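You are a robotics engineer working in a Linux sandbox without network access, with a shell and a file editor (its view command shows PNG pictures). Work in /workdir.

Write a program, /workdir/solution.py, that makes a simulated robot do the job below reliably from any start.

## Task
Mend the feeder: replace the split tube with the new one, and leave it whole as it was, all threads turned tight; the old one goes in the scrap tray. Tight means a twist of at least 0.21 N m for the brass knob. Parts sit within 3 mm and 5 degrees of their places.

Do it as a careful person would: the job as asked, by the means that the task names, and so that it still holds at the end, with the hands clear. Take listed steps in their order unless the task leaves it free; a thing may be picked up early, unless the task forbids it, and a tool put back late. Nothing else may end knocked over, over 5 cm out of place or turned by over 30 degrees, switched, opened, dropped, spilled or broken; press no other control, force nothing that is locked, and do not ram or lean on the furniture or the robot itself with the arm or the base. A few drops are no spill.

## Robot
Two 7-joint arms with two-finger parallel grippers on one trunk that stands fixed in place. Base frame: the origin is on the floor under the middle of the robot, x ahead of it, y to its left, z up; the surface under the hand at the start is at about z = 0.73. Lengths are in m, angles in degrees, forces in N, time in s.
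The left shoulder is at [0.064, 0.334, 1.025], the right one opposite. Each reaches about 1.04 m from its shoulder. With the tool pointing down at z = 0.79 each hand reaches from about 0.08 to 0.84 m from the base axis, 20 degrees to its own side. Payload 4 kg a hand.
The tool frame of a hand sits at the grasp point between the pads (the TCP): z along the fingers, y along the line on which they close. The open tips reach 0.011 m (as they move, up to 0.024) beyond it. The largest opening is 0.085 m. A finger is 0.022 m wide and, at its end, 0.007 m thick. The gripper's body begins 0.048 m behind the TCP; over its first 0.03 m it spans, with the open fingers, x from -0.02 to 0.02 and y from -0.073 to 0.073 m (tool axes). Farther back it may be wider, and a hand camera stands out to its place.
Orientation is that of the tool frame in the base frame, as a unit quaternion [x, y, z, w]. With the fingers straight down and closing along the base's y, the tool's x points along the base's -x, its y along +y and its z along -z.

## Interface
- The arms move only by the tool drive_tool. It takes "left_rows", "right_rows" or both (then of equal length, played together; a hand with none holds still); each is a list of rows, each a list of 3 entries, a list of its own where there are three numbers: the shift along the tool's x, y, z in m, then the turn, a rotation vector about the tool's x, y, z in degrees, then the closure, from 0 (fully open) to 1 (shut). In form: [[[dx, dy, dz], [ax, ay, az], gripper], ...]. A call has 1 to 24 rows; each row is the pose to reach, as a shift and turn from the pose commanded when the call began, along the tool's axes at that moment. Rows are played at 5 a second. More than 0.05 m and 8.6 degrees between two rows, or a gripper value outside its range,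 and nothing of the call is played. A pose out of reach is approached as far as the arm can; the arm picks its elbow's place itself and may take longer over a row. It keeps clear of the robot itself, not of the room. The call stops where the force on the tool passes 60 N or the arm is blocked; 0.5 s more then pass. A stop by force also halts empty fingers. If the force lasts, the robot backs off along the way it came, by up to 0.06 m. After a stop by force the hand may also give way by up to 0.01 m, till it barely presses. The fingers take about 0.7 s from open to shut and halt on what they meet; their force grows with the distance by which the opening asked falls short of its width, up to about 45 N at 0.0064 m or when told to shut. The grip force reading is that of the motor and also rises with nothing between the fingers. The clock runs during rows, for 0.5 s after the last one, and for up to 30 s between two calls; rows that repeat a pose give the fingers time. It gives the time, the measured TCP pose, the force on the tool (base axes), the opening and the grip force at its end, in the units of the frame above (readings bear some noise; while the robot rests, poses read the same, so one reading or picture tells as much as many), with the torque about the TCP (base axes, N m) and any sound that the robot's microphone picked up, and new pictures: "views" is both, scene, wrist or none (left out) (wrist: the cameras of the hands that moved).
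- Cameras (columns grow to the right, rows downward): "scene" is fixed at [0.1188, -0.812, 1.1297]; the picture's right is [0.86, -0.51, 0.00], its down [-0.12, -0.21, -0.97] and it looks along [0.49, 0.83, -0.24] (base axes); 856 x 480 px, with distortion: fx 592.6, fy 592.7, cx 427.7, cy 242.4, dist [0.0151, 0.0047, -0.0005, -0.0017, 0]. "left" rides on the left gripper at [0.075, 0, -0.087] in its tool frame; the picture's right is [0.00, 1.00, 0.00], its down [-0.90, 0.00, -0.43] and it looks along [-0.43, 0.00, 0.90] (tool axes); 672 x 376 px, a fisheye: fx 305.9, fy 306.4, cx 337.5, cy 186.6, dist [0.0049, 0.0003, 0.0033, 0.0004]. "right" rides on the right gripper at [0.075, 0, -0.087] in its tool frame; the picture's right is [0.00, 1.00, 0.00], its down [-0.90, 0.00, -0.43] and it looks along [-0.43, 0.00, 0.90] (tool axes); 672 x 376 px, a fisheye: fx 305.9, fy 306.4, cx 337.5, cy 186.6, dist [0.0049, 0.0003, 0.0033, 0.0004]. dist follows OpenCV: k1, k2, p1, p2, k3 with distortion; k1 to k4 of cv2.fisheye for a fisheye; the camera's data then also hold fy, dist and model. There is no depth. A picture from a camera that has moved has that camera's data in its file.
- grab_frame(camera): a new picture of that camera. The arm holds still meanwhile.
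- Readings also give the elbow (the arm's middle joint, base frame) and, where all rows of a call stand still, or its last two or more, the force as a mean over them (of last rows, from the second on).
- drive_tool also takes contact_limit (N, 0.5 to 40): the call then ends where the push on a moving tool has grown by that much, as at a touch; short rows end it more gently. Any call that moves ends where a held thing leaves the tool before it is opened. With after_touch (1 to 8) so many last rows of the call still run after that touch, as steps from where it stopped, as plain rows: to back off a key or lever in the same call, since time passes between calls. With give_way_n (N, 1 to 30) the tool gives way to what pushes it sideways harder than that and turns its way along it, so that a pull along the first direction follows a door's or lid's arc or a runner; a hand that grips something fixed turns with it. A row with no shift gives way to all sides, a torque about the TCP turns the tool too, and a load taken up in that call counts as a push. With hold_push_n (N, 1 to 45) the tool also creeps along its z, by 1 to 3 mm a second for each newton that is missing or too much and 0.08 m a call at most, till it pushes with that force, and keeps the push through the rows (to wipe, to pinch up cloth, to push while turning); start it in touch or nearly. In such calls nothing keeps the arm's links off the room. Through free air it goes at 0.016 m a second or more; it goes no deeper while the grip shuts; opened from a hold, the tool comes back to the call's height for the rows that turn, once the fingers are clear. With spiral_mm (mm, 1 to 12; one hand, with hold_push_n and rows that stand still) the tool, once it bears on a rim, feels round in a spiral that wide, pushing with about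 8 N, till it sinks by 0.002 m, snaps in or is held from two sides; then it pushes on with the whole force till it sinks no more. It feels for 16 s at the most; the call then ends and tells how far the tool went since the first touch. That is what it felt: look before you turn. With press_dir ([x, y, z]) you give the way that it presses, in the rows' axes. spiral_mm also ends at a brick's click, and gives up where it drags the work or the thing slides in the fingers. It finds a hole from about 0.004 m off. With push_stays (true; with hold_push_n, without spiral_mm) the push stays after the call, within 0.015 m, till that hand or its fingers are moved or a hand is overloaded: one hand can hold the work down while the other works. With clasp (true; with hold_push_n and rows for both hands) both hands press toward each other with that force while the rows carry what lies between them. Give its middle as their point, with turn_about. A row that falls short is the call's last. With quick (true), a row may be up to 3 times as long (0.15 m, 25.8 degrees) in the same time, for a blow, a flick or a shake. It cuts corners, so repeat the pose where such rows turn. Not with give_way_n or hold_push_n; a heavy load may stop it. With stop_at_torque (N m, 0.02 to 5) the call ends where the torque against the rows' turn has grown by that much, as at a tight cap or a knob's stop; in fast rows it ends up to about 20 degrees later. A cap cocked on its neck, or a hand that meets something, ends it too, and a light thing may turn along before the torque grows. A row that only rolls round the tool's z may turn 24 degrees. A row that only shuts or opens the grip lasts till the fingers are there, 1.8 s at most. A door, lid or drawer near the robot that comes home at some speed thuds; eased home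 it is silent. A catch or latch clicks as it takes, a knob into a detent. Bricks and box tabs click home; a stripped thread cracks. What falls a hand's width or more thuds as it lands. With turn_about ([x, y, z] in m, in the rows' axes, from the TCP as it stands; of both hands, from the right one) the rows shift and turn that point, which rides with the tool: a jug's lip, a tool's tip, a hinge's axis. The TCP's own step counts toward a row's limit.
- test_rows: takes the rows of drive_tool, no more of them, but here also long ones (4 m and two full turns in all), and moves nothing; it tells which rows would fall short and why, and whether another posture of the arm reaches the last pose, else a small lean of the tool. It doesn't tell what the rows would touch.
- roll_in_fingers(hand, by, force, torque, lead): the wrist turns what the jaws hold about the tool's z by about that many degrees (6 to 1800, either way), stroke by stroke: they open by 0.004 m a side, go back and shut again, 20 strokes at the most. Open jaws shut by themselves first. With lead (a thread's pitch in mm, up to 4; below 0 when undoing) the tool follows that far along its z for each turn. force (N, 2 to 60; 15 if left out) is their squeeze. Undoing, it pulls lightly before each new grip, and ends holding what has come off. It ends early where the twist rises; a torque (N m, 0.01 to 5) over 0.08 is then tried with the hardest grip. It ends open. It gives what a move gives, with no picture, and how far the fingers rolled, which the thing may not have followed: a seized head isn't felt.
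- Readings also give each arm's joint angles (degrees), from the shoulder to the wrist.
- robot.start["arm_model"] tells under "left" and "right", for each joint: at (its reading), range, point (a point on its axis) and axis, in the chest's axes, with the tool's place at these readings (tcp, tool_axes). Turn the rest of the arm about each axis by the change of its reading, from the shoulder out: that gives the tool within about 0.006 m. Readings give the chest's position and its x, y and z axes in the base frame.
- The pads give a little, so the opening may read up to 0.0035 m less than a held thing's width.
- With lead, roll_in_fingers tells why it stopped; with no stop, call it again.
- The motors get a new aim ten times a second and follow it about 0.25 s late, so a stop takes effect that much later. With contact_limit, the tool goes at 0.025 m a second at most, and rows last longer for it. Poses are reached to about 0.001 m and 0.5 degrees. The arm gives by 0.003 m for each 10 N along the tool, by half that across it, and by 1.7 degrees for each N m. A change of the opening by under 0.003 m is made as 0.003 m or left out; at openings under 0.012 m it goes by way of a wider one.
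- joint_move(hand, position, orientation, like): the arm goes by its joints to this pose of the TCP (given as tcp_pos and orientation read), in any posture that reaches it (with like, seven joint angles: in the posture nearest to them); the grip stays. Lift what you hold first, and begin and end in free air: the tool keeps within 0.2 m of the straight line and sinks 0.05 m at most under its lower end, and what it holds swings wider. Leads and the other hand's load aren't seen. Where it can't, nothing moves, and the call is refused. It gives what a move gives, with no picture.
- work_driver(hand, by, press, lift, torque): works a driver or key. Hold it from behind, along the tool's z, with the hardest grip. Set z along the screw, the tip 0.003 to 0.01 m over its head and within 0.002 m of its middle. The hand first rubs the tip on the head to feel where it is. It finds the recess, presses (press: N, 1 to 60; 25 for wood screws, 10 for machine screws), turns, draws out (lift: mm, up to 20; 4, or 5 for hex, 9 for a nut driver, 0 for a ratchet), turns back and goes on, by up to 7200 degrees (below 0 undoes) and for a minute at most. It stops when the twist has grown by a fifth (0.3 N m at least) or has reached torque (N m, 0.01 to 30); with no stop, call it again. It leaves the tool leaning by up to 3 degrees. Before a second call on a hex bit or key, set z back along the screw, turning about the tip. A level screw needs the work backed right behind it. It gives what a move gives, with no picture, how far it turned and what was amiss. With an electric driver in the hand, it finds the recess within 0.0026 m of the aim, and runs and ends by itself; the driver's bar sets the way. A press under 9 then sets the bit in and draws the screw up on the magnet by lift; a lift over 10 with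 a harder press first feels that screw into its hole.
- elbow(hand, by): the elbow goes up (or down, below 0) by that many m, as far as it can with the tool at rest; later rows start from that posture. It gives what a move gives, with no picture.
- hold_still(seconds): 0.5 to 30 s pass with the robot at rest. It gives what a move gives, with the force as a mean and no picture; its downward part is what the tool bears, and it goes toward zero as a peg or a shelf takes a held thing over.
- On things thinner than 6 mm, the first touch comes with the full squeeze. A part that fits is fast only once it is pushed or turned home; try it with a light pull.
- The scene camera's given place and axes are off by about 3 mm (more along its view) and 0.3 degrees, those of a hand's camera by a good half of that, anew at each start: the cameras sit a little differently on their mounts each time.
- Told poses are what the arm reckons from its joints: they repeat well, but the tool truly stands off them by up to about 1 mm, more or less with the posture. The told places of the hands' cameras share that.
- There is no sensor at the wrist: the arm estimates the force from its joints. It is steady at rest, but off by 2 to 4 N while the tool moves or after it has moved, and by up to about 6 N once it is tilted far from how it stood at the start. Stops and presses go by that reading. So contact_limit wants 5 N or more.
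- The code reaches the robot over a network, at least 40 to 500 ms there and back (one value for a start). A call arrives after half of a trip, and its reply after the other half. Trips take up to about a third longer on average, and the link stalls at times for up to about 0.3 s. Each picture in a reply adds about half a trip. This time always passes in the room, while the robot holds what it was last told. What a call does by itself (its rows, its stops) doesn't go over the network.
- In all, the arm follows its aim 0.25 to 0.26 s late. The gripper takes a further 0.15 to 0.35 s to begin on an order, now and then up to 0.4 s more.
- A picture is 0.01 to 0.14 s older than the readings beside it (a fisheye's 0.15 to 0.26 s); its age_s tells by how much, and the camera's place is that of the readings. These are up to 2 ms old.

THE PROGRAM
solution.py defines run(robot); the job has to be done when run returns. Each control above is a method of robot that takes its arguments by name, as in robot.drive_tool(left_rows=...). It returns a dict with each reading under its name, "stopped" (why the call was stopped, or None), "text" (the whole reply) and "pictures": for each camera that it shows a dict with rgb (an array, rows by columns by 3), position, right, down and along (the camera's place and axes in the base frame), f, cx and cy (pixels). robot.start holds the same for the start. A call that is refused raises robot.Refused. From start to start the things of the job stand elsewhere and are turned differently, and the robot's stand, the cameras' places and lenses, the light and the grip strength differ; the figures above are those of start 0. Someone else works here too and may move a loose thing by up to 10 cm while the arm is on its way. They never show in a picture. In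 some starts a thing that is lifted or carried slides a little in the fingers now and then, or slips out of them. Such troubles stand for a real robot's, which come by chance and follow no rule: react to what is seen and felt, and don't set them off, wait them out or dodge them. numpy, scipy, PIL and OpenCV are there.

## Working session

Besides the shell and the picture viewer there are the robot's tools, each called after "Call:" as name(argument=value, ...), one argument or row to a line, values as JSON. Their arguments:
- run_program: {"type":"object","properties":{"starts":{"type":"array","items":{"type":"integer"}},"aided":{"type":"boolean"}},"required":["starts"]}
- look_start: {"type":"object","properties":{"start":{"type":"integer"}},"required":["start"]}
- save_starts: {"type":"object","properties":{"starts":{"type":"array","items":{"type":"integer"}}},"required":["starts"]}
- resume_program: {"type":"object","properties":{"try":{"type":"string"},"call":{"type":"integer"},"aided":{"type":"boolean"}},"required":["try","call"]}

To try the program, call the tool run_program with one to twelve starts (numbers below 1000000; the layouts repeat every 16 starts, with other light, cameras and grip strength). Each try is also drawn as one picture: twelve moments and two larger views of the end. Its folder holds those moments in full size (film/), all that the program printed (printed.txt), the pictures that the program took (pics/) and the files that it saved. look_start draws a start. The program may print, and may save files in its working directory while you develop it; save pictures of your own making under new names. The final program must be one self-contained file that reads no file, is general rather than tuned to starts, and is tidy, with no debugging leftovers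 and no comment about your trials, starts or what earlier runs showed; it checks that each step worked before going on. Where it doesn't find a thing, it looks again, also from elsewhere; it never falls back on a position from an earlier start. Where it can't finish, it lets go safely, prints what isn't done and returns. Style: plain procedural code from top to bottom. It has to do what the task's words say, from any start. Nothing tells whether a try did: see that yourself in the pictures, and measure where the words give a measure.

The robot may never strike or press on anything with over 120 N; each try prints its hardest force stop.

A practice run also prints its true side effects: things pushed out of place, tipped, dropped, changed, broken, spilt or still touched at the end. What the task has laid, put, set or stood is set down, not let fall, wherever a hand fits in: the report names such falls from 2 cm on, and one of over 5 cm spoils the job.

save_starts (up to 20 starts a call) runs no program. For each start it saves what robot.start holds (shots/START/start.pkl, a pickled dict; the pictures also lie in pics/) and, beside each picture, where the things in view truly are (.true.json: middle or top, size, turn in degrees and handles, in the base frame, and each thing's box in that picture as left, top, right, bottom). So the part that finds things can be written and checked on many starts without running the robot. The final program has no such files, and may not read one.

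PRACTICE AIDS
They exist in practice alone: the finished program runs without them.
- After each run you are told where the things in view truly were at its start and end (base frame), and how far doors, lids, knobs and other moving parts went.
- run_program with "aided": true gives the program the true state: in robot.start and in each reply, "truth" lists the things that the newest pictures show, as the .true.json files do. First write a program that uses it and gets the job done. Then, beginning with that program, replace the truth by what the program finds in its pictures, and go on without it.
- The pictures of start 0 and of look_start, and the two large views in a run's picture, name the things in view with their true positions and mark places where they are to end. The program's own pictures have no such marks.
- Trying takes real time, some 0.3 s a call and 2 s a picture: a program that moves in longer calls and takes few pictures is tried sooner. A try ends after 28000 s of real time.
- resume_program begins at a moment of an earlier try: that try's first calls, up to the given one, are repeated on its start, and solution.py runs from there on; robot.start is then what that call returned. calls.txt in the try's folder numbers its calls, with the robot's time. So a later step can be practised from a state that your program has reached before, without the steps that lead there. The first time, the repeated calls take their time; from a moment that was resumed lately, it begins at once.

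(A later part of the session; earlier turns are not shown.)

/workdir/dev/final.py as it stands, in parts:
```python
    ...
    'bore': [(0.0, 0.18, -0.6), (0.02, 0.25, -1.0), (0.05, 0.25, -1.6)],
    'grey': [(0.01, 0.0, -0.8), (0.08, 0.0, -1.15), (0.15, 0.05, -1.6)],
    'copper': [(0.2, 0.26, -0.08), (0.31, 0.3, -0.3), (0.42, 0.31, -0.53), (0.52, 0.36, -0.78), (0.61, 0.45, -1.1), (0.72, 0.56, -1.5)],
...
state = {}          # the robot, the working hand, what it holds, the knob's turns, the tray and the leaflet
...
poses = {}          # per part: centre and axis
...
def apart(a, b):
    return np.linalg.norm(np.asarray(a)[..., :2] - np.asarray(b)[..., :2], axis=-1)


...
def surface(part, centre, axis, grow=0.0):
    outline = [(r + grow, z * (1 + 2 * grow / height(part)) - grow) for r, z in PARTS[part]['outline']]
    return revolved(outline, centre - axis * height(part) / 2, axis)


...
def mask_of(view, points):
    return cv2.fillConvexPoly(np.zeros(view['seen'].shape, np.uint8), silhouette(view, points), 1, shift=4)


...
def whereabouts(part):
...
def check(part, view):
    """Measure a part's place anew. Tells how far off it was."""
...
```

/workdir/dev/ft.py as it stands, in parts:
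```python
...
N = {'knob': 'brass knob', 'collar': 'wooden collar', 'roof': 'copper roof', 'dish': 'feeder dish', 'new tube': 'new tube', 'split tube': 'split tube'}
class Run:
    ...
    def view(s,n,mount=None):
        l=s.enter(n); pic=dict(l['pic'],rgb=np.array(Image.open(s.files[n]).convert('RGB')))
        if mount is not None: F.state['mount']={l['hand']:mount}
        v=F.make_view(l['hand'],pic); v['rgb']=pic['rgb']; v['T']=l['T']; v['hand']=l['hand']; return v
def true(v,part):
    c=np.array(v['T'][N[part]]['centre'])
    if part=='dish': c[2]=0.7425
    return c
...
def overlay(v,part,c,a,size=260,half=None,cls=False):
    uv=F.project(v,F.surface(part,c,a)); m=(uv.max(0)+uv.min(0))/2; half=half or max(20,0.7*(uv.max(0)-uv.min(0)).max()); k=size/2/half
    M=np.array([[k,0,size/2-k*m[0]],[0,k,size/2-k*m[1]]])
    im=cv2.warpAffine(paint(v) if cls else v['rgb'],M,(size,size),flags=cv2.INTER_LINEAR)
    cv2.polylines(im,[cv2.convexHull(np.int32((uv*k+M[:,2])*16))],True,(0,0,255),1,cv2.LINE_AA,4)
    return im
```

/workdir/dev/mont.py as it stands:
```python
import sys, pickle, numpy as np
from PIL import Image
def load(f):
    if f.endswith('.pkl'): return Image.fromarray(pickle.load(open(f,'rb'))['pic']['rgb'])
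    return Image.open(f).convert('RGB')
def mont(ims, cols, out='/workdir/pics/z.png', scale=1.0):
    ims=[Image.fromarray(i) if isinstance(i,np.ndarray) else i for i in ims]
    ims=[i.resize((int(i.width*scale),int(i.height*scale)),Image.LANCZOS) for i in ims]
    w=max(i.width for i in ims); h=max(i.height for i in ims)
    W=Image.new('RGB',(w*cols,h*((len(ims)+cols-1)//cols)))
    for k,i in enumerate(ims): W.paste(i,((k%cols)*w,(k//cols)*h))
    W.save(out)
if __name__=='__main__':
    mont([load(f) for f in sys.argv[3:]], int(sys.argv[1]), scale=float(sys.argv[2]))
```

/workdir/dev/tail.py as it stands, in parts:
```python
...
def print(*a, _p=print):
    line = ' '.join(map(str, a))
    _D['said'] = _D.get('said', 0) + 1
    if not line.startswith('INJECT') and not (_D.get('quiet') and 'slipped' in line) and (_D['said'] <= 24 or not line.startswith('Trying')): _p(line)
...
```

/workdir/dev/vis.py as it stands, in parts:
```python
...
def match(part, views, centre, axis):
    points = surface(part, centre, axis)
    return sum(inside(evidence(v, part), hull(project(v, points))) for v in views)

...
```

```bash
cd /workdir && sed -n 820,1260p dev/final.py; cat dev/tail.py; cat dev/inject.py
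```

```text
                             + 0.5 * abs(later - (0 if left_lying else spec['tilt'])) * (abs(swing) < 45)
                             + 60 * max(apart(centre, SHOULDER[hand]), apart(arrival, SHOULDER[hand]))
                             + crowding(pose[:3] + body @ attitude(*pose[3:]).T, maps))
                    found.append((price, hand, pose, later, direct))
    return [way[1:] for way in sorted(found, key=lambda way: way[0])]


def free_spots(hand, part):
    """Bare places near the feeder, off the tubes' ways and well inside the table, the best first."""
    dish = poses['dish'][0]
    spots, clear = GRID[::5, ::5].reshape(-1, 2), room()[::5, ::5].ravel()
    needed = max(radius(part) + 0.03, 0.065, height(part))
    price = (apart(spots, dish) + 1.5 * np.maximum(0.52 - spots[:, 0], 0) + 2 * np.maximum(apart(spots, SHOULDER[hand]) - 0.58, 0)
             + 5 * np.maximum(needed + 0.015 - clear, 0))
    for tube, end in (('split tube', state['tray'][0]), ('new tube', poses['new tube'][0][:2])):
        if 'new tube' not in on_rod() and tube != part:
            price += 0.15 * (apart(spots[:, None], np.linspace(dish[:2], end, 12)).min(axis=1) < radius(part) + 0.04)
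    for spot in state['taken']:
        price += apart(spots, spot) < needed
    usable = (clear > needed) & (spots[:, 0] > 0.39) & (spots[:, 0] < 0.73) & (abs(spots[:, 1]) < 0.46)
    return spots[usable][np.argsort(price[usable])][:24:2]


def set_downs(hand, goal):
    """Poses in which the hand can set its part down, the best first."""
    held = state['held']
    part, tilt = held['part'], held['tilt']
    load = solid(part, held['centre'], held['axis'])
    body = np.vstack([hand_points(PARTS[part]['opening'])] + ([] if goal == 'rod' else [load + 0.003 * attitude(0, tilt)[2]]))
    lying = (attitude(0, tilt) @ held['axis'])[2] < 0.5
    maps, found = maps_without(part), []
    for rank, xy in enumerate(free_spots(hand, part) if goal == 'table' else [goal_place(goal)]):
        for aside in range(-90, 91, 15):
            yaw = easy_yaw(hand, xy, 60 if lying and goal == 'table' else tilt) + aside
            axes = attitude(yaw, tilt)
            if goal == 'rod':
                centre = seated(part, xy)
            else:
                centre = resting(part, xy, axes @ held['axis'], TABLE + TRAY_FLOOR * (goal == 'tray'))
            pose = np.r_[centre - axes @ held['centre'], yaw, tilt]
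            if stretch_of_arm(hand, pose) < ARM:
                found.append((rank + 0.2 * abs(aside) + crowding(pose[:3] + body @ axes.T, maps), pose))
    return [pose for _, pose in sorted(found, key=lambda way: way[0])]


def carrying_route(hand, target):
    """Waypoints to a place above a pose. The part is carried low, and high only where the way needs it."""
    held, way = state['held'], np.linspace(aims[hand]['pose'], target, 25)
    part = held['part']
    body = np.vstack([hand_points(PARTS[part]['width']), solid(part, held['centre'], held['axis'])])
    heights = np.maximum(widened(relief(), 0.025), TABLE + (0.18 if lost else 0.02)) + PARTS[part]['slack'] + 0.004
    needed = []
    for pose in way:
        points = pose[:3] * [1, 1, 0] + body @ attitude(*pose[3:]).T
        needed.append(max((heights[cells(points)] - points[:, 2]).max(), target[2]))
    over_dish = apart(way, poses['dish'][0]) < radius('dish') + radius(part) + 0.01
    high = np.flatnonzero((needed > max(needed) - 0.05) | over_dish)
    steps = [i for i in (high[0] - 1, high[-1] + 1) if 0 < i < 24 and apart(way[i], way[[0, -1]]).min() > 0.03]
    legs = zip([0] + steps, steps + [24])
    return [np.r_[way[i, :2], max(needed[start:end + 1]), way[i, 3:]] for start, end in legs for i in (start, end)]


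# ---------------------------------------------------------------- handling

def reach_for(part, goal):
    """Put the open fingers round a part. Gives the tilt for setting it down and whether it can go to its goal."""
    for hand, pose, later, direct in grasps(part, goal)[:12]:
        work_with(hand)
        if can_follow(hand, route(hand, pose, TRAVEL)):
            break
    else:
        raise Trouble(f'the {part} is out of reach')
    above = surface(part, *poses[part])[:, 2].max() + 0.035
    follow(hand, route(hand, pose, TRAVEL)[:2], opening=OPEN)
    for z in (None, above):
        move(hand, pose[:2], z=z)
        heading = np.arctan2(*poses[part][1][1::-1])
        view = look(hand)
        if check(part, view) > 0.015:
            raise Trouble(f'the {part} has been moved')
        if turns_open_to(poses[part][1]):
            pose[3] += (np.degrees(np.arctan2(*poses[part][1][1::-1]) - heading) + 180) % 360 - 180
        pose = grasp_place(part, *pose[3:], later)
    if not state['retrying']:
        notice_changes([view, look(other_hand(hand))])
    move(hand, pose[:2], yaw=pose[3], opening=PARTS[part]['opening'])
    settle(hand)
    if lower(hand, pose[2]) and tcp(hand)[2] > pose[2] + 0.004:
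        lost.add(part)
        raise Trouble(f'the fingers met something on their way to the {part}')
    settle(hand)
    return later, direct


def shut_on(hand, part):
    move(hand, opening=0)
    if abs(reading[hand + '_grip_width'] - PARTS[part]['width']) > 0.004:
        lost.add(part)
        raise Trouble(f'the fingers did not close on the {part}')


def turn_knob(hand, yaw, **options):
    """Turn the knob in the fingers till the hand has this yaw, following the thread. Tells whether it got stiff."""
    before = aims[hand]['pose'].copy()
    stiff = move(hand, z=before[2] + PITCH * (yaw - before[3]) / 360, yaw=yaw, roll=True, **options)
    state['undone'] = min(THREAD, state['undone'] + aims[hand]['pose'][3] - before[3])
    poses['knob'] = seated('knob', poses['dish'][0]), UP
    return stiff


def grip_anew(hand, yaw):
    """Shut on the knob at this yaw. The pads draw the hand toward the knob's middle, and the aim follows."""
    move(hand, opening=PARTS['knob']['opening'])
    move(hand, yaw=yaw, roll=True)
    shut_on(hand, 'knob')
    aim, across = aims[hand]['pose'][:2], attitude(yaw, 0)[:2, 1]
    off = (tcp(hand)[:2] - aim) @ across
    if abs(off) > 0.0004:
        move(hand, aim + off * across)


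def knob_is_free(hand):
    """A light pull: the hand follows only if the knob is off its thread."""
    z, before = aims[hand]['pose'][2], tcp(hand)[2]
    move(hand, z=z + 0.004)
    free = tcp(hand)[2] - before > 0.0018
    move(hand, z=z)
    return free


def unscrew(hand):
    middle = easy_yaw(hand, tcp(hand))
    grip_anew(hand, middle - STROKE / 2 + 90)
    for _ in range(12):
        grip_anew(hand, middle - STROKE / 2)
        turn_knob(hand, middle + STROKE / 2)
        if state['undone'] > THREAD - STROKE and knob_is_free(hand):
            state['undone'] = THREAD
            return
    raise Unfinished('the knob does not come off')


def pick(part, goal):
    """Take a part in the fingers. Tells whether it can go straight to its goal."""
    later, direct = reach_for(part, goal)
    hand = state['hand']
    if part == 'knob' and whereabouts(part) == 'rod':
        unscrew(hand)
    else:
        shut_on(hand, part)
    centre, axis = poses[part]
    axes = attitude(*aims[hand]['pose'][3:])
    state['held'] = dict(part=part, tilt=later, centre=(centre - tcp(hand)) @ axes * [1, 0, 1], axis=axis @ axes)
    if move(hand, z=tcp(hand)[2] + 0.012, step=0.004, contact_limit=10):
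        lower(hand, tcp(hand)[2] - 0.012)
        state['held'] = None
        lost.add(part)
        raise Trouble(f'the {part} is stuck')
    return direct


def push_over_rod(hand, part, pose):
    """Lower a part into its seat; where it bears on something before, feel round for the way in."""
    slack = PARTS[part]['slack']
    seat = pose[2] + (0.003 if part == 'knob' else slack)
    for width in (4, 7, 9):
        if not lower(hand, pose[2], 0.01):
            lost.add('dish')
            raise Trouble(f'the {part} found no seat')
        if tcp(hand)[2] < seat:
            return
        if 'tube' in part and tcp(hand)[2] > seat + 0.03:
            lost.add('dish')
            break
        rows = rows_along(hand, [aims[hand]['pose']] * 2, roll=True)
        reply = call('drive_tool', **{hand + '_rows': rows}, hold_push_n=8, spiral_mm=width, press_dir=(-aims[hand]['axes'][2]).tolist())
        adopt_measured_pose(hand, pose[3])
        if grip_is_lost(hand):
            raise Trouble(f'the {part} slipped out of the fingers')
        caught = 'two sides' in (reply['stopped'] or '')
        if tcp(hand)[2] < (pose[2] + slack if caught else seat):
            return
        move(hand, z=tcp(hand)[2] + 0.005)
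        if not caught:
            move(hand, np.r_[pose[:2], aims[hand]['pose'][2], pose[3:]])
    raise Trouble(f'the {part} does not go over the rod')


def put(goal):
    """Carry the part in the fingers to its goal, set it down there and see that it stands."""
    hand, held = state['hand'], state['held']
    part = held['part']
    for pose in set_downs(hand, goal)[:15]:
        waypoints = carrying_route(hand, pose)
        if can_follow(hand, waypoints + [pose]):
            break
    else:
        raise Trouble(f'there is no way to set the {part} down')
    follow(hand, waypoints, step=0.025)
    if goal == 'rod':
        if PARTS[part]['tilt'] == 0 and part != 'roof':
            before = poses['dish'][0]
            check_feeder(look(hand))
            pose[:3] += poses['dish'][0] - before
            move(hand, pose[:2])
        settle(hand)
        push_over_rod(hand, part, pose)
        if part == 'knob':
            turn_knob(hand, easy_yaw(hand, pose) - STROKE / 2, stop_at_torque=0.35)
            if knob_is_free(hand):
                state['undone'] = THREAD
                raise Trouble('the knob has not caught the thread')
        poses[part] = seated(part, poses['dish'][0]), UP
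    else:
        if not lower(hand, pose[2], 0.025) or tcp(hand)[2] > pose[2] + 0.02:
            state['taken'].append(pose[:2])
            raise Trouble(f'the {part} did not come to rest on the {goal}')
        axes = attitude(*pose[3:])
        axis = axes @ held['axis']
        poses[part] = pose[:3] + axes @ held['centre'], UP if axis[2] > 0.9 else axis
    state.update(held=None, retrying=False)
    let_go(hand, PARTS[part]['opening'])
    check(part, look(hand))
    if abs(pose[4]) > 10 or is_wound_up(hand):
        rest(hand)


def let_go(hand, opening):
    """Open the fingers and lift them away. A wrist that is bent back is eased on the way up."""
    move(hand, opening=opening)
    x, y, z, yaw, tilt = aims[hand]['pose']
    if tilt < -5:
        move(hand, z=z + 0.05, step=0.025)
    move(hand, (x, y, max(TRAVEL, z), yaw, max(tilt, 0)), step=0.025)
    move(hand, opening=OPEN)


def recover(trouble):
    """Get the hand clear after a step that went wrong. A part that is still held stays in the fingers."""
    print('Trying again:', trouble)
    state['retrying'] = True
    hand = state['hand']
    if grip_is_lost(hand):
        part = state['held']['part']
        state['held'] = None
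        poses[part] = tcp(hand), UP
        lost.add(part)
        unsure.add(part)
        call('hold_still', seconds=3)
    if not state['held']:
        let_go(hand, min(OPEN, max(0.046, reading[hand + '_grip_width'] + 0.017)))
        if is_wound_up(hand) or 'reach' in str(trouble) or 'short' in str(trouble):
            rest(hand)


def tighten():
    """Run the knob down its thread and tighten it."""
    reach_for('knob', 'rod')
    hand = state['hand']
    middle = easy_yaw(hand, tcp(hand))
    grip_anew(hand, middle + STROKE / 2 - 90)
    while state['undone'] > 90:
        grip_anew(hand, middle + STROKE / 2)
        if turn_knob(hand, middle + STROKE / 2 - min(STROKE, state['undone'] - 60), stop_at_torque=0.35):
            break
    grip_anew(hand, middle + 60)
    reply = call('roll_in_fingers', hand=hand, by=min(state['undone'] + 540, 1800), force=40, torque=0.35, lead=1000 * PITCH)
    adopt_measured_pose(hand, middle)
    state['undone'] = max(60, state['undone'] - reply['fingers rolled'])
    poses['knob'] = seated('knob', poses['dish'][0]), UP
    let_go(hand, PARTS['knob']['opening'])
    check('knob', look(hand))
    if 'torque asked for' not in reply['text']:
        raise Trouble('the knob is not tight yet')
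    if state['undone'] > 450:
        unsure.update(BUILD)
        raise Trouble('the knob got tight before the parts were seated')
    state['undone'] = 0


def shift_feeder(way):
    """Lift the closed feeder a little by its knob, with a leaning hand, and set it down this far away."""
    hand = nearer_hand(poses['dish'][0])
    work_with(hand)
    yaw = easy_yaw(hand, poses['dish'][0], 30)
    follow(hand, route(hand, grasp_place('knob', yaw, 30, 30), TRAVEL)[:2], opening=OPEN)
    check('knob', look(hand))
    pose = grasp_place('knob', yaw, 30, 30)
    move(hand, pose[:2], opening=PARTS['knob']['opening'])
    lower(hand, pose[2])
    shut_on(hand, 'knob')
    follow(hand, route(hand, pose + np.r_[way, 0, 0, 0], pose[2] + 0.012), step=0.004)
    let_go(hand, PARTS['knob']['opening'])
    before = poses['dish'][0]
    move_feeder(before[:2] + way)
    check_feeder(look(hand))
    state['drawn'] += (poses['dish'][0] - before)[:2]


def draw_feeder_nearer():
    spots = GRID[(room(on_rod() + ['dish']) > radius('dish') + 0.015) & (way_from_shoulders(GRID) < reach_at(1.0) - 0.01)]
    shift_feeder(spots[np.argmin(apart(spots, poses['dish'][0]))] - poses['dish'][0][:2])


# ---------------------------------------------------------------- the job

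def obstacle_to(part, goal):
    """Another part that leaves the hand no room at this one. On the rod it is the top one, which has to go first."""
    for _, pose, _, _ in grasps(part, goal)[:1]:
        points = pose[:3] + hand_points(PARTS[part]['opening']) @ attitude(*pose[3:]).T
        for other in standing_parts():
            heights = widened(relief_of([other]), 0.004)[cells(points)]
            if other not in (part, 'dish') and np.any(heights > np.maximum(points[:, 2], TABLE)):
                return on_rod()[-1] if other in on_rod() else other
    return None


def next_carry():
    """The part to move next and its goal: strip the rod, right what lies about, scrap the split tube, build."""
    stack = on_rod()
    if stack != BUILD[:len(stack)] or unsure & set(stack):
        return stack[-1], 'tray' if stack[-1] == 'split tube' else 'table'
    carries = [(part, 'table') for part in BUILD[len(stack):] if whereabouts(part) != 'table']
    if whereabouts('split tube') != 'tray' or 'split tube' in unsure:
        carries.append(('split tube', 'tray'))
    carries = carries or [(part, 'rod') for part in BUILD[len(stack):][:1]]
    for part, goal in carries:
        if not obstacle_to(part, goal):
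            return part, goal
    return (obstacle_to(*carries[0]), 'table') if carries else None


def check_scrap():
    check('split tube', find_tray())
    if whereabouts('split tube') != 'tray':
        raise Trouble('the split tube is not in the tray')


def begin(robot):
    """Bring both hands to rest, and learn where their cameras sit and where the tray and the leaflet are."""
    state.update(robot=robot, hand='left', held=None, undone=0, drawn=np.zeros(2), taken=[], retrying=False,
                 white=np.float32([0.12, 0.25, 5.2]))
    reading.update(robot.start)
    state['mount'] = {hand: (robot.start['pictures'][hand]['position'] - tcp(hand)) @ tool_axes(hand) for hand in SHOULDER}
    views = {hand: [make_view(hand, robot.start['pictures'][hand])] for hand in SHOULDER}
    for hand in sorted(SHOULDER, key=lambda h: -abs(tcp(h)[1])):
        aims[hand] = dict(closure=0.0)
        unwind(hand)
    for hand in SHOULDER:
        for ahead in (0.1, 0):
            move(hand, rest_pose(hand) + ahead * np.array([1, 0, -0.5, 0, 100]))
            views[hand].append(look(hand))
        state['mount'][hand] += mount_error(views[hand])
    find_leaflet([view for hand in SHOULDER for view in views[hand][1:]])
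    find_tray()
    middle = GRID.mean(axis=(0, 1))
    poses.clear()
    poses.update({part: (seated(part, middle), UP) for part in PARTS})
    poses['new tube'] = resting('new tube', middle, UP), UP
    unsure.clear()
    lost.clear()
    lost.update(['dish', 'new tube'])


def stop_safely():
    """Set down whatever is still held, and take the hands away."""
    hand = state['hand']
    try:
        if state['held'] and not grip_is_lost(hand):
            lower(hand, TABLE)
        state['held'] = None
        let_go(hand, OPEN)
        rest(hand)
    except Trouble as trouble:
        print('The hand could not be taken away:', trouble)


def mend():
    """Carry on from wherever things are till the job is done, putting trouble right on the way."""
    trouble = None
    for _ in range(60):
        try:
            if trouble:
                recover(trouble)
                trouble = None
            if state['held']:
                put('table')
            if 'dish' in lost:
                find_feeder()
            for part in sorted(lost):
                find(part)
            carry = next_carry()
            if carry and state['undone'] == 0 and way_from_shoulders(poses['dish'][0]) > reach_at(0.978):
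                draw_feeder_nearer()
            elif carry:
                part, goal = carry
                unsure.discard(part)
                put(goal if pick(part, goal) else 'table')
            elif state['undone'] > 0:
                tighten()
            elif np.linalg.norm(state['drawn']) > 0.01:
                shift_feeder(-state['drawn'])
            else:
                check_scrap()
                return
        except Trouble as problem:
            trouble = problem
    raise Unfinished(f'gave up with {", ".join(on_rod()) or "nothing"} on the rod and the knob not tight')


def run(robot):
    try:
        begin(robot)
        mend()
        print('The feeder is mended and the split tube is in the scrap tray.')
    except (Trouble, Unfinished) as reason:
        print('Not done:', reason)
        stop_safely()


# ======================================================= development wrappers
import pickle, copy, time as _time, traceback
_N = {'knob': 'brass knob', 'collar': 'wooden collar', 'roof': 'copper roof', 'dish': 'feeder dish', 'new tube': 'new tube', 'split tube': 'split tube'}
_D = dict(n=0, T={}, log=[], looks=[], states={}, like=None, lastheld=None)
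def _log(*a):
    _D['log'].append(f"{_D['n']:3d} {reading.get('time', 0):6.1f} " + ' '.join(str(np.round(x, 3).tolist()) if isinstance(x, (np.ndarray, float)) else str(x) for x in a))
def _true(part):
    t = _D['T'].get(_N[part])
    if not t: return None
    c = np.array(t['centre'])
    if part == 'dish': c[2] = 0.7425
    return c
def _err(part):
    c = _true(part)
    return '' if c is None else f"err {((poses[part][0] - c) * 1000).round(1).tolist()} tilt {_D['T'][_N[part]]['tilt']}"
_call = call
def call(control, **kw):
    r = _call(control, **kw)
    _D['n'] += 1
    for t in r.get('truth', []):
        old = _D['T'].get(t['name']); _D['T'][t['name']] = t
        held = state['held'] and _N[state['held']['part']]
        if old and 'centre' in t and t['name'] != held and np.linalg.norm(np.array(t['centre']) - old['centre']) > 0.004:
            _log('MOVED', t['name'], old['centre'], t['centre'], t['tilt'])
    x = [l[:150] for l in r['text'].split('\n') if not l.startswith(('left_', 'right_', 'chest', 'time', 'taken', 'every row')) and 'joints allow' not in l]
    if x: _log('  !', control, [l.split('; the commanded')[0].replace('the force on the tool changed by as much as was asked', 'TOUCH') for l in x], tcp(state['hand']))
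    if control == 'grab_frame':
        h = kw['camera']
        _D['looks'].append(dict(n=_D['n'], hand=h, pic={k: v for k, v in r['pictures'][h].items() if k != 'rgb'}, reading={k: v for k, v in reading.items() if k.startswith(('left_', 'right_', 'time'))},
                                T=dict(_D['T']), poses=dict(poses), lost=set(lost), state=copy.deepcopy({k: v for k, v in state.items() if k not in ('robot', 'leaflet')})))
    return r
_likeness = likeness
def likeness(*a):
    _D['like'] = _likeness(*a)
    return _D['like']
def _wrap(name, note):
    f = globals()[name]
    def g(*a, **k):
        t0 = _time.process_time()
        try:
            r = f(*a, **k)
        except (Trouble, Unfinished) as e:
            _log(name, 'RAISED', e, 'like', _D['like']); raise
        _log(name, *note(r, *a), f'cpu {_time.process_time() - t0:.1f}' if _time.process_time() - t0 > 3 else '')
        return r
    globals()[name] = g
def _inhand():
    h, held = state['hand'], state['held']
    c = _true(held['part'])
    return '' if c is None else f"in hand err {((held['centre'] - (c - tcp(h)) @ tool_axes(h)) * 1000).round(1).tolist()} tilt {_D['T'][_N[held['part']]]['tilt']}"
_wrap('check', lambda r, part, v: (part, 'shift', round(r * 1000, 1), 'like', _D['like'], _err(part), whereabouts(part)))
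_wrap('check_feeder', lambda r, v: (widest_of_feeder(), 'shift', round(r * 1000, 1), 'like', _D['like'], _err('dish')))
_wrap('examine', lambda r, part, xy: (part, xy, r, 'like', _D['like'], *poses[part], _err(part), whereabouts(part)))
_wrap('find_on_rod', lambda r, part: (part, r, 'like', _D['like']))
_wrap('find_tray', lambda r: (state['tray'][0], state['tray'][2], _D['T'].get('feeder scrap', {}).get('top')))
_wrap('mount_error', lambda r, v: (r * 1000,))
_wrap('pick', lambda r, part, goal: (part, goal, r, state['hand'], aims[state['hand']]['pose'], 'later', state['held']['tilt'], _inhand(), reading[state['hand'] + '_joint angles']))
_wrap('push_over_rod', lambda r, hand, part, pose: (part, 'dz', round((tcp(hand)[2] - pose[2]) * 1000, 1), _inhand()))
_wrap('let_go', lambda r, hand, o: (hand, aims[hand]['pose'], reading[hand + '_joint angles']))
_wrap('recover', lambda r, t: (t,))
_wrap('next_carry', lambda r: (r,))
_wrap('shift_feeder', lambda r, w: (w, state['drawn'], _err('dish')))
_wrap('unwind', lambda r, h: (h,))
_wrap('tighten', lambda r: (r, 'undone', float(state['undone'])))
_run = run
_said = set()
def print(*a, _p=print):
    line = ' '.join(map(str, a))
    _D['said'] = _D.get('said', 0) + 1
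    if not line.startswith('INJECT') and not (_D.get('quiet') and 'slipped' in line) and (_D['said'] <= 24 or not line.startswith('Trying')): _p(line)
def run(robot):
    _D['T'] = {t['name']: t for t in robot.start.get('truth', [])}
    try:
        _run(robot)
    except Exception:
        print(traceback.format_exc()[-900:])
    finally:
        print('time', round(reading['time']), 'calls', _D['n'], 'spirals', sum('first touch' in l for l in _D['log']))
        open('log.txt', 'w').write('\n'.join(_D['log']) + '\n')
        pickle.dump(dict(looks=_D['looks'], leaflet=state.get('leaflet')), open('looks.pkl', 'wb'))


# ======================================================= drop test (development only)
import random
_I = dict(rng=None, left=0, at=None)
DROP = {'knob': 0.45, 'roof': 0.6, 'collar': 0.6, 'new tube': 0.3, 'split tube': 0.3}
_pick2, _call2, _run2 = pick, call, run
def pick(part, goal):
    r = _pick2(part, goal)
    _I['at'] = None
    if _I['left'] > 0 and _I['rng'].random() < DROP[part]:
        _I['at'] = _I['rng'].randint(2, 14)
    return r
def call(control, **kw):
    h = state['hand']
    rows = kw.get(h + '_rows')
    if control == 'drive_tool' and state['held'] and _I['at'] is not None and rows and 'contact_limit' not in kw and 'hold_push_n' not in kw and 'stop_at_torque' not in kw:
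        if _I['at'] > len(rows):
            _I['at'] -= len(rows)
        else:
            k = _I['at']; _I['at'] = None; _I['left'] -= 1
            c = 1 - min(OPEN, PARTS[state['held']['part']]['width'] + 0.006) / OPEN
            new = [[r[0], r[1], r[2] if i < k - 1 else c] for i, r in enumerate(rows[:k + 3])]
            new += [[new[-1][0], new[-1][1], c]] * 2
            _call2(control, **{h + '_rows': new[:24]})
            r = _call2(control, **{h + '_rows': [[[0, 0, 0], [0, 0, 0], 1]]})
            _log('INJECT', state['held']['part'], tcp(h))
            print('INJECT', state['held']['part'])
            r = dict(r, stopped='injected')
            return r
    return _call2(control, **kw)
def run(robot):
    _I.update(rng=random.Random(int(robot.start['pictures']['left']['rgb'].sum())), left=6)
    _D['quiet'] = True; _run2(robot)
```

```bash
cd /workdir && cat dev/ft.py; cat dev/lg2.sh; ls runs | tail -30; grep -n "examine\|INJECT" runs/029_start55/log.txt | cut -c1-220
```

```text
import sys, glob, pickle, time, json; sys.path.insert(0,'/workdir/dev')
import numpy as np, cv2
from PIL import Image
import final as F
from mont import mont
N = {'knob': 'brass knob', 'collar': 'wooden collar', 'roof': 'copper roof', 'dish': 'feeder dish', 'new tube': 'new tube', 'split tube': 'split tube'}
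class Run:
    def __init__(s, d):
        s.d=d; x=pickle.load(open(d+'/looks.pkl','rb')); s.looks={l['n']:l for l in x['looks']}; s.leaflet=x['leaflet']
        fs=sorted(glob.glob(d+'/pics/*_left.png')+glob.glob(d+'/pics/*_right.png'),key=lambda f:int(f.split('/')[-1].split('_')[0]))
        fs=[f for f in fs if not f.split('/')[-1].startswith('000')]
        s.files=dict(zip(s.looks,fs)); assert len(fs)==len(s.looks),(len(fs),len(s.looks))
    def enter(s,n):
        l=s.looks[n]; F.state.update(l['state'],leaflet=s.leaflet); F.reading.update(l['reading']); F.poses.clear(); F.poses.update(l['poses']); F.lost.clear(); F.lost.update(l['lost']); return l
    def view(s,n,mount=None):
        l=s.enter(n); pic=dict(l['pic'],rgb=np.array(Image.open(s.files[n]).convert('RGB')))
        if mount is not None: F.state['mount']={l['hand']:mount}
        v=F.make_view(l['hand'],pic); v['rgb']=pic['rgb']; v['T']=l['T']; v['hand']=l['hand']; return v
def true(v,part):
    c=np.array(v['T'][N[part]]['centre'])
    if part=='dish': c[2]=0.7425
    return c
COL={'table':(230,230,230),'paper':(150,150,255),'dark':(30,30,30),'dish':(0,200,200),'green':(0,200,0),'bore':(0,90,0),'grey':(130,130,130),'copper':(255,120,0),'wood':(255,0,255),'brass':(255,255,0),'red':(255,0,0)}
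def paint(v):
    im=sum(v[k][...,None]*np.array(c) for k,c in COL.items())
    return np.uint8(np.where(v['seen'][...,None]>0,im,np.minimum(255,v['rgb']*1.5+40)))
def overlay(v,part,c,a,size=260,half=None,cls=False):
    uv=F.project(v,F.surface(part,c,a)); m=(uv.max(0)+uv.min(0))/2; half=half or max(20,0.7*(uv.max(0)-uv.min(0)).max()); k=size/2/half
    M=np.array([[k,0,size/2-k*m[0]],[0,k,size/2-k*m[1]]])
    im=cv2.warpAffine(paint(v) if cls else v['rgb'],M,(size,size),flags=cv2.INTER_LINEAR)
    cv2.polylines(im,[cv2.convexHull(np.int32((uv*k+M[:,2])*16))],True,(0,0,255),1,cv2.LINE_AA,4)
    return im
#!/bin/bash
# lg2.sh run from to width
grep -v "unwind\|next_carry\| let_go \|check_feeder.*shift\|RAISED\|TOUCH\|find_on_rod.*False\|mount_error\|find_tray" runs/$1/log.txt | awk -v a=${2:-0} -v b=${3:-9999} '$1>=a && $1<=b' | sed 's/ like / L/; s/in hand //; s/drive_tool //; s/ (1 is at the shoulder)//' | cut -c1-${4:-165}
024_start12
024_start15
024_start17
024_start25
024_start28
024_start30
024_start42
024_start43
025_start25
026_start12
026_start25
026_start30
026_start41
026_start44
026_start46
027_start48
027_start49
027_start50
027_start51
027_start52
027_start53
028_start51
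029_start54
029_start55
029_start56
029_start57
029_start58
029_start59
030_start56
031_start56
8: 28   41.8 examine new tube [0.724, -0.228] True like 0.877 [0.729, -0.215, 0.78] [0.0, 0.0, 1.0] err [-0.0, 1.0, 0.0] tilt 0 table 
18: 90  174.4 INJECT knob [0.543, -0.239, 0.951]
22:108  197.9 examine knob [0.468, -0.244] True like 0.777 [0.467, -0.245, 0.743] [0.0, 0.0, 1.0] err [-1.0, 0.4, 0.5] tilt 0 table 
52:198  320.4 examine split tube [0.816, 0.604] False like 0.329 [0.64, 0.09, 0.875] [0.0, 0.0, 1.0] err [-41.8, 101.7, 117.4] tilt 90 astray cpu 4.6
53:207  339.3 examine split tube [0.648, 0.028] True like 0.458 [0.682, -0.013, 0.758] [-0.769, 0.64, 0.0] err [-0.2, -0.6, 0.0] tilt 90 astray 
60:231  376.4 examine split tube [0.688, -0.06] False like 0.18 [0.682, -0.013, 0.758] [-0.769, 0.64, 0.0] err [-0.2, -0.6, 0.0] tilt 90 astray 
61:241  396.9 examine split tube [0.652, 0.028] False like 0.449 [0.682, -0.013, 0.758] [-0.769, 0.64, 0.0] err [-0.2, -0.6, 0.0] tilt 90 astray 
62:250  415.4 examine split tube [0.816, 0.604] False like 0.449 [0.682, -0.013, 0.758] [-0.769, 0.64, 0.0] err [-0.2, -0.6, 0.0] tilt 90 astray cpu 4.2
63:264  438.9 examine split tube [0.648, -0.02] False like 0.239 [0.682, -0.013, 0.758] [-0.769, 0.64, 0.0] err [-0.2, -0.6, 0.0] tilt 90 astray cpu 4.9
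64:274  459.4 examine split tube [0.208, 0.136] False like 0.239 [0.682, -0.013, 0.758] [-0.769, 0.64, 0.0] err [-0.2, -0.6, 0.0] tilt 90 astray 
65:284  479.3 examine split tube [0.408, 0.592] False like 0.239 [0.682, -0.013, 0.758] [-0.769, 0.64, 0.0] err [-0.2, -0.6, 0.0] tilt 90 astray 
67:299  505.3 examine split tube [0.656, -0.008] False like 0.335 [0.682, -0.013, 0.758] [-0.769, 0.64, 0.0] err [-0.2, -0.6, 0.0] tilt 90 astray 
68:309  525.3 examine split tube [0.876, 0.572] False like 0.335 [0.682, -0.013, 0.758] [-0.769, 0.64, 0.0] err [-0.2, -0.6, 0.0] tilt 90 astray 
69:318  541.5 examine split tube [0.856, 0.656] True like 0.524 [0.833, 0.606, 0.865] [-0.252, 0.918, 0.305] err [151.4, 618.5, 107.2] tilt 90 astray 
```

```bash
cd /workdir && grep -n "examine split" runs/02[4-9]*/log.txt | cut -c1-200 | grep -v 029_start55; cat > dev/g1.py <<'E'
from ft import *
r=Run('/workdir/runs/029_start55')
ims=[]
for n in (203,205,207):
    v=r.view(n); c=true(v,'split tube'); a=np.array([-0.769,0.64,0]); a/=np.linalg.norm(a)
    ims.append(overlay(v,'split tube',c,a,size=300)); 
for n in (203,205,207):
    v=r.view(n); c=true(v,'split tube')
    ims.append(overlay(v,'split tube',c,a,size=300,cls=True)); 
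Image.fromarray(np.vstack([np.hstack(ims[:3]),np.hstack(ims[3:])])).save('/workdir/pics/z.png')
E
cd dev && python g1.py
```

```text
runs/027_start50/log.txt:48:186  352.6 examine split tube [0.532, 0.112] True like 0.75 [0.547, 0.065, 0.758] [0.461, -0.887, 0.0] err [-1.1, -0.5, 0.0] tilt 90 astray 
runs/027_start50/log.txt:58:218  403.9 examine split tube [0.556, 0.036] True like 0.616 [0.548, 0.063, 0.758] [-0.472, 0.882, 0.0] err [-0.1, -1.7, 0.0] tilt 90 astray 
runs/027_start53/log.txt:48:178  295.4 examine split tube [0.648, 0.128] False like 0.368 [0.655, 0.173, 1.006] [0.0, 0.0, 1.0] err [9.4, 75.8, 207.5] tilt 15 astray 
runs/027_start53/log.txt:49:187  309.3 examine split tube [0.66, 0.036] True like 0.649 [0.648, 0.085, 0.805] [0.0, 0.0, 1.0] err [1.8, -11.8, 5.6] tilt 15 astray 
runs/029_start59/log.txt:52:196  301.2 examine split tube [0.592, -0.136] True like 0.68 [0.597, -0.174, 0.805] [0.007, -0.342, 0.94] err [0.5, 0.6, 6.2] tilt 12 astray 
```

View /workdir/pics/z.png

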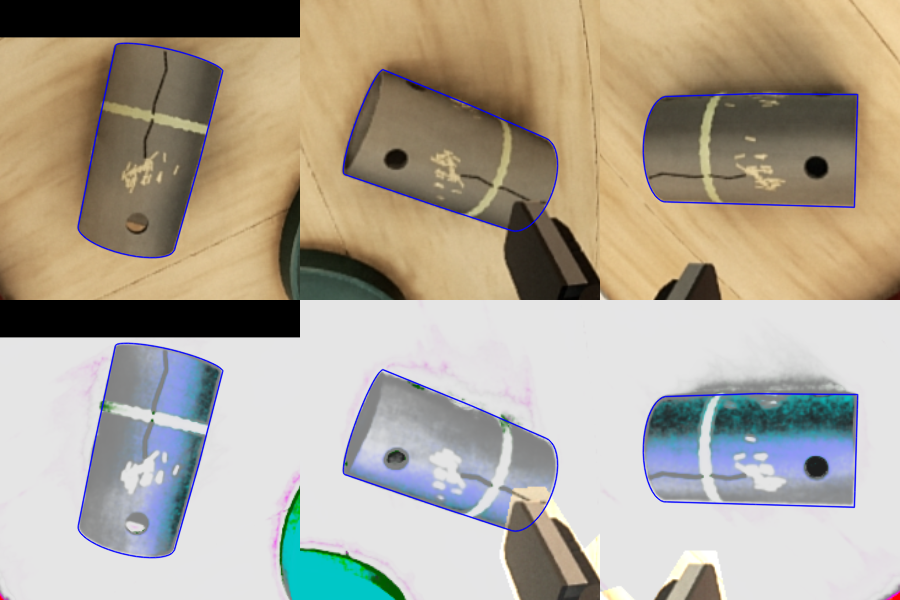

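```bash
cd /workdir/dev && cat > g2.py <<'E'
from ft import *
from scipy.cluster.vq import kmeans2
def cols(v):
    rgb = np.log(cv2.GaussianBlur(np.float32(v['rgb']), (0, 0), 0.7) + 8)
    return np.dstack([rgb[..., 0] - rgb[..., 1], rgb[..., 1] - rgb[..., 2], rgb[..., 1]])-F.state['white']
for d,ns,a in (('029_start55',(203,205,207),[-0.769,0.64,0]),('027_start50',(182,184,186),[0.461,-0.887,0])):
    r=Run('/workdir/runs/'+d); a=np.array(a)/np.linalg.norm(a)
    for n in ns:
        v=r.view(n); c=true(v,'split tube'); m=(F.mask_of(v,F.surface('split tube',c,a,-0.002))>0)&v['seen']
        x=cols(v)[m]*[1,1,.3]; ce,l=kmeans2(x,5,minit='++',seed=1)
        print(d,n,F.state['white'].round(2),' '.join(f"{np.round(ce[i]/[1,1,.3],2).tolist()}:{(l==i).mean():.2f}" for i in np.argsort(-ce[:,2])))
E
python g2.py
```

```text
029_start55 203 [0.14 0.3  5.23] [-0.08, -0.02, -0.07]:0.07 [-0.02, 0.06, -0.28]:0.02 [-0.04, -0.1, -0.46]:0.52 [0.01, -0.03, -0.65]:0.21 [-0.07, -0.12, -0.77]:0.18
029_start55 205 [0.14 0.3  5.25] [-0.04, -0.07, -0.31]:0.40 [-0.0, -0.05, -0.5]:0.32 [-0.05, -0.11, -0.56]:0.14 [0.02, -0.01, -0.8]:0.13 [0.07, 0.07, -1.9]:0.02
029_start55 207 [0.14 0.3  5.3 ] [-0.08, -0.02, -0.1]:0.08 [-0.03, -0.09, -0.42]:0.35 [-0.07, -0.12, -0.56]:0.21 [-0.08, -0.11, -0.91]:0.34 [-0.1, -0.11, -2.44]:0.01
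027_start50 182 [0.08 0.21 5.22] [-0.03, 0.03, -0.23]:0.10 [-0.02, -0.07, -0.62]:0.55 [0.01, -0.02, -0.66]:0.20 [0.04, 0.02, -0.93]:0.12 [-0.04, -0.11, -2.63]:0.01
027_start50 184 [0.08 0.21 5.3 ] [-0.04, 0.02, -0.21]:0.09 [-0.0, -0.05, -0.53]:0.37 [-0.02, -0.07, -0.67]:0.29 [0.03, -0.0, -0.82]:0.17 [0.01, -0.04, -1.21]:0.08
027_start50 186 [0.08 0.22 5.22] [-0.05, 0.02, -0.17]:0.08 [-0.01, -0.02, -0.52]:0.15 [-0.02, -0.07, -0.61]:0.37 [-0.02, -0.08, -0.77]:0.37 [-0.01, -0.02, -1.62]:0.02
```

```bash
cd /workdir/dev && cp final.py final_v2.py && cat > reg.py <<'E'
# regression of check() over saved looks
from ft import *
import re, collections
res=collections.defaultdict(list)
_l=F.likeness; L=[None]
def lk(*a):
    L[0]=_l(*a); return L[0]
F.likeness=lk
for d in sys.argv[1:]:
    try: r=Run(d)
    except Exception as e: print(d,e); continue
    for line in open(d+'/log.txt'):
        m=re.match(r'\s*(\d+)\s+[\d.]+ check (.+?) shift',line)
        if not m or int(m[1]) not in r.looks: continue
        n,part=int(m[1]),m[2]; v=r.view(n); F.state.setdefault('taken',[]); 
        if N[part] not in v['T']: continue
        w=F.whereabouts(part)
        try: F.check(part,v)
        except F.Trouble as e: print(d,n,part,e,L[0]); continue
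        res[part,w].append((L[0],1000*F.apart(F.poses[part][0],true(v,part))))
for k,x in sorted(res.items()):
    x=np.array(x); print(k,len(x),'L min/med',x[:,0].min().round(2),np.median(x[:,0]).round(2),'err med/max',np.median(x[:,1]).round(1),x[:,1].max().round(1))
E
(time python reg.py /workdir/runs/026_start* /workdir/runs/029_start5[45]) 2>&1 | tail -22
sed -i "s/'grey': \[(0.01, 0.0, -0.8), /'grey': [(-0.04, -0.09, -0.4), (-0.03, -0.08, -0.6), (-0.07, -0.11, -0.85), (0.01, 0.0, -0.8), /" final.py
python reg.py /workdir/runs/026_start* /workdir/runs/029_start5[45]; python g1.py
```

```text
/workdir/runs/026_start46 362 split tube the split tube is not where it should be 0.42245989948328966
('collar', 'rod') 23 L min/med 0.87 0.89 err med/max 1.4 3.4
('collar', 'table') 25 L min/med 0.76 0.88 err med/max 1.5 2.6
('knob', 'astray') 4 L min/med 0.8 0.83 err med/max 1.5 2.3
('knob', 'rod') 49 L min/med 0.74 0.78 err med/max 1.3 3.1
('knob', 'table') 21 L min/med 0.7 0.77 err med/max 0.6 1.6
('new tube', 'rod') 7 L min/med 0.77 0.79 err med/max 2.1 2.7
('new tube', 'table') 14 L min/med 0.72 0.82 err med/max 1.0 1.7
('roof', 'rod') 23 L min/med 0.88 0.95 err med/max 1.1 1.7
('roof', 'table') 21 L min/med 0.87 0.97 err med/max 1.0 2.1
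('split tube', 'rod') 20 L min/med 0.82 0.89 err med/max 1.6 2.2
('split tube', 'tray') 13 L min/med 0.68 0.76 err med/max 1.6 5.3

real	0m29.125s
user	0m27.082s
sys	0m0.467s
/workdir/runs/026_start46 362 split tube the split tube is not where it should be 0.4328636067602026
('collar', 'rod') 23 L min/med 0.87 0.9 err med/max 1.2 3.3
('collar', 'table') 25 L min/med 0.76 0.88 err med/max 1.5 2.6
('knob', 'astray') 4 L min/med 0.8 0.83 err med/max 1.5 2.3
('knob', 'rod') 49 L min/med 0.74 0.78 err med/max 1.3 3.1
('knob', 'table') 21 L min/med 0.7 0.77 err med/max 0.6 1.6
('new tube', 'rod') 7 L min/med 0.77 0.79 err med/max 1.9 2.7
('new tube', 'table') 14 L min/med 0.72 0.82 err med/max 1.0 1.6
('roof', 'rod') 23 L min/med 0.88 0.95 err med/max 1.1 1.7
('roof', 'table') 21 L min/med 0.87 0.97 err med/max 1.0 2.1
('split tube', 'rod') 20 L min/med 0.8 0.85 err med/max 1.4 2.2
('split tube', 'tray') 13 L min/med 0.68 0.78 err med/max 2.2 7.5
```

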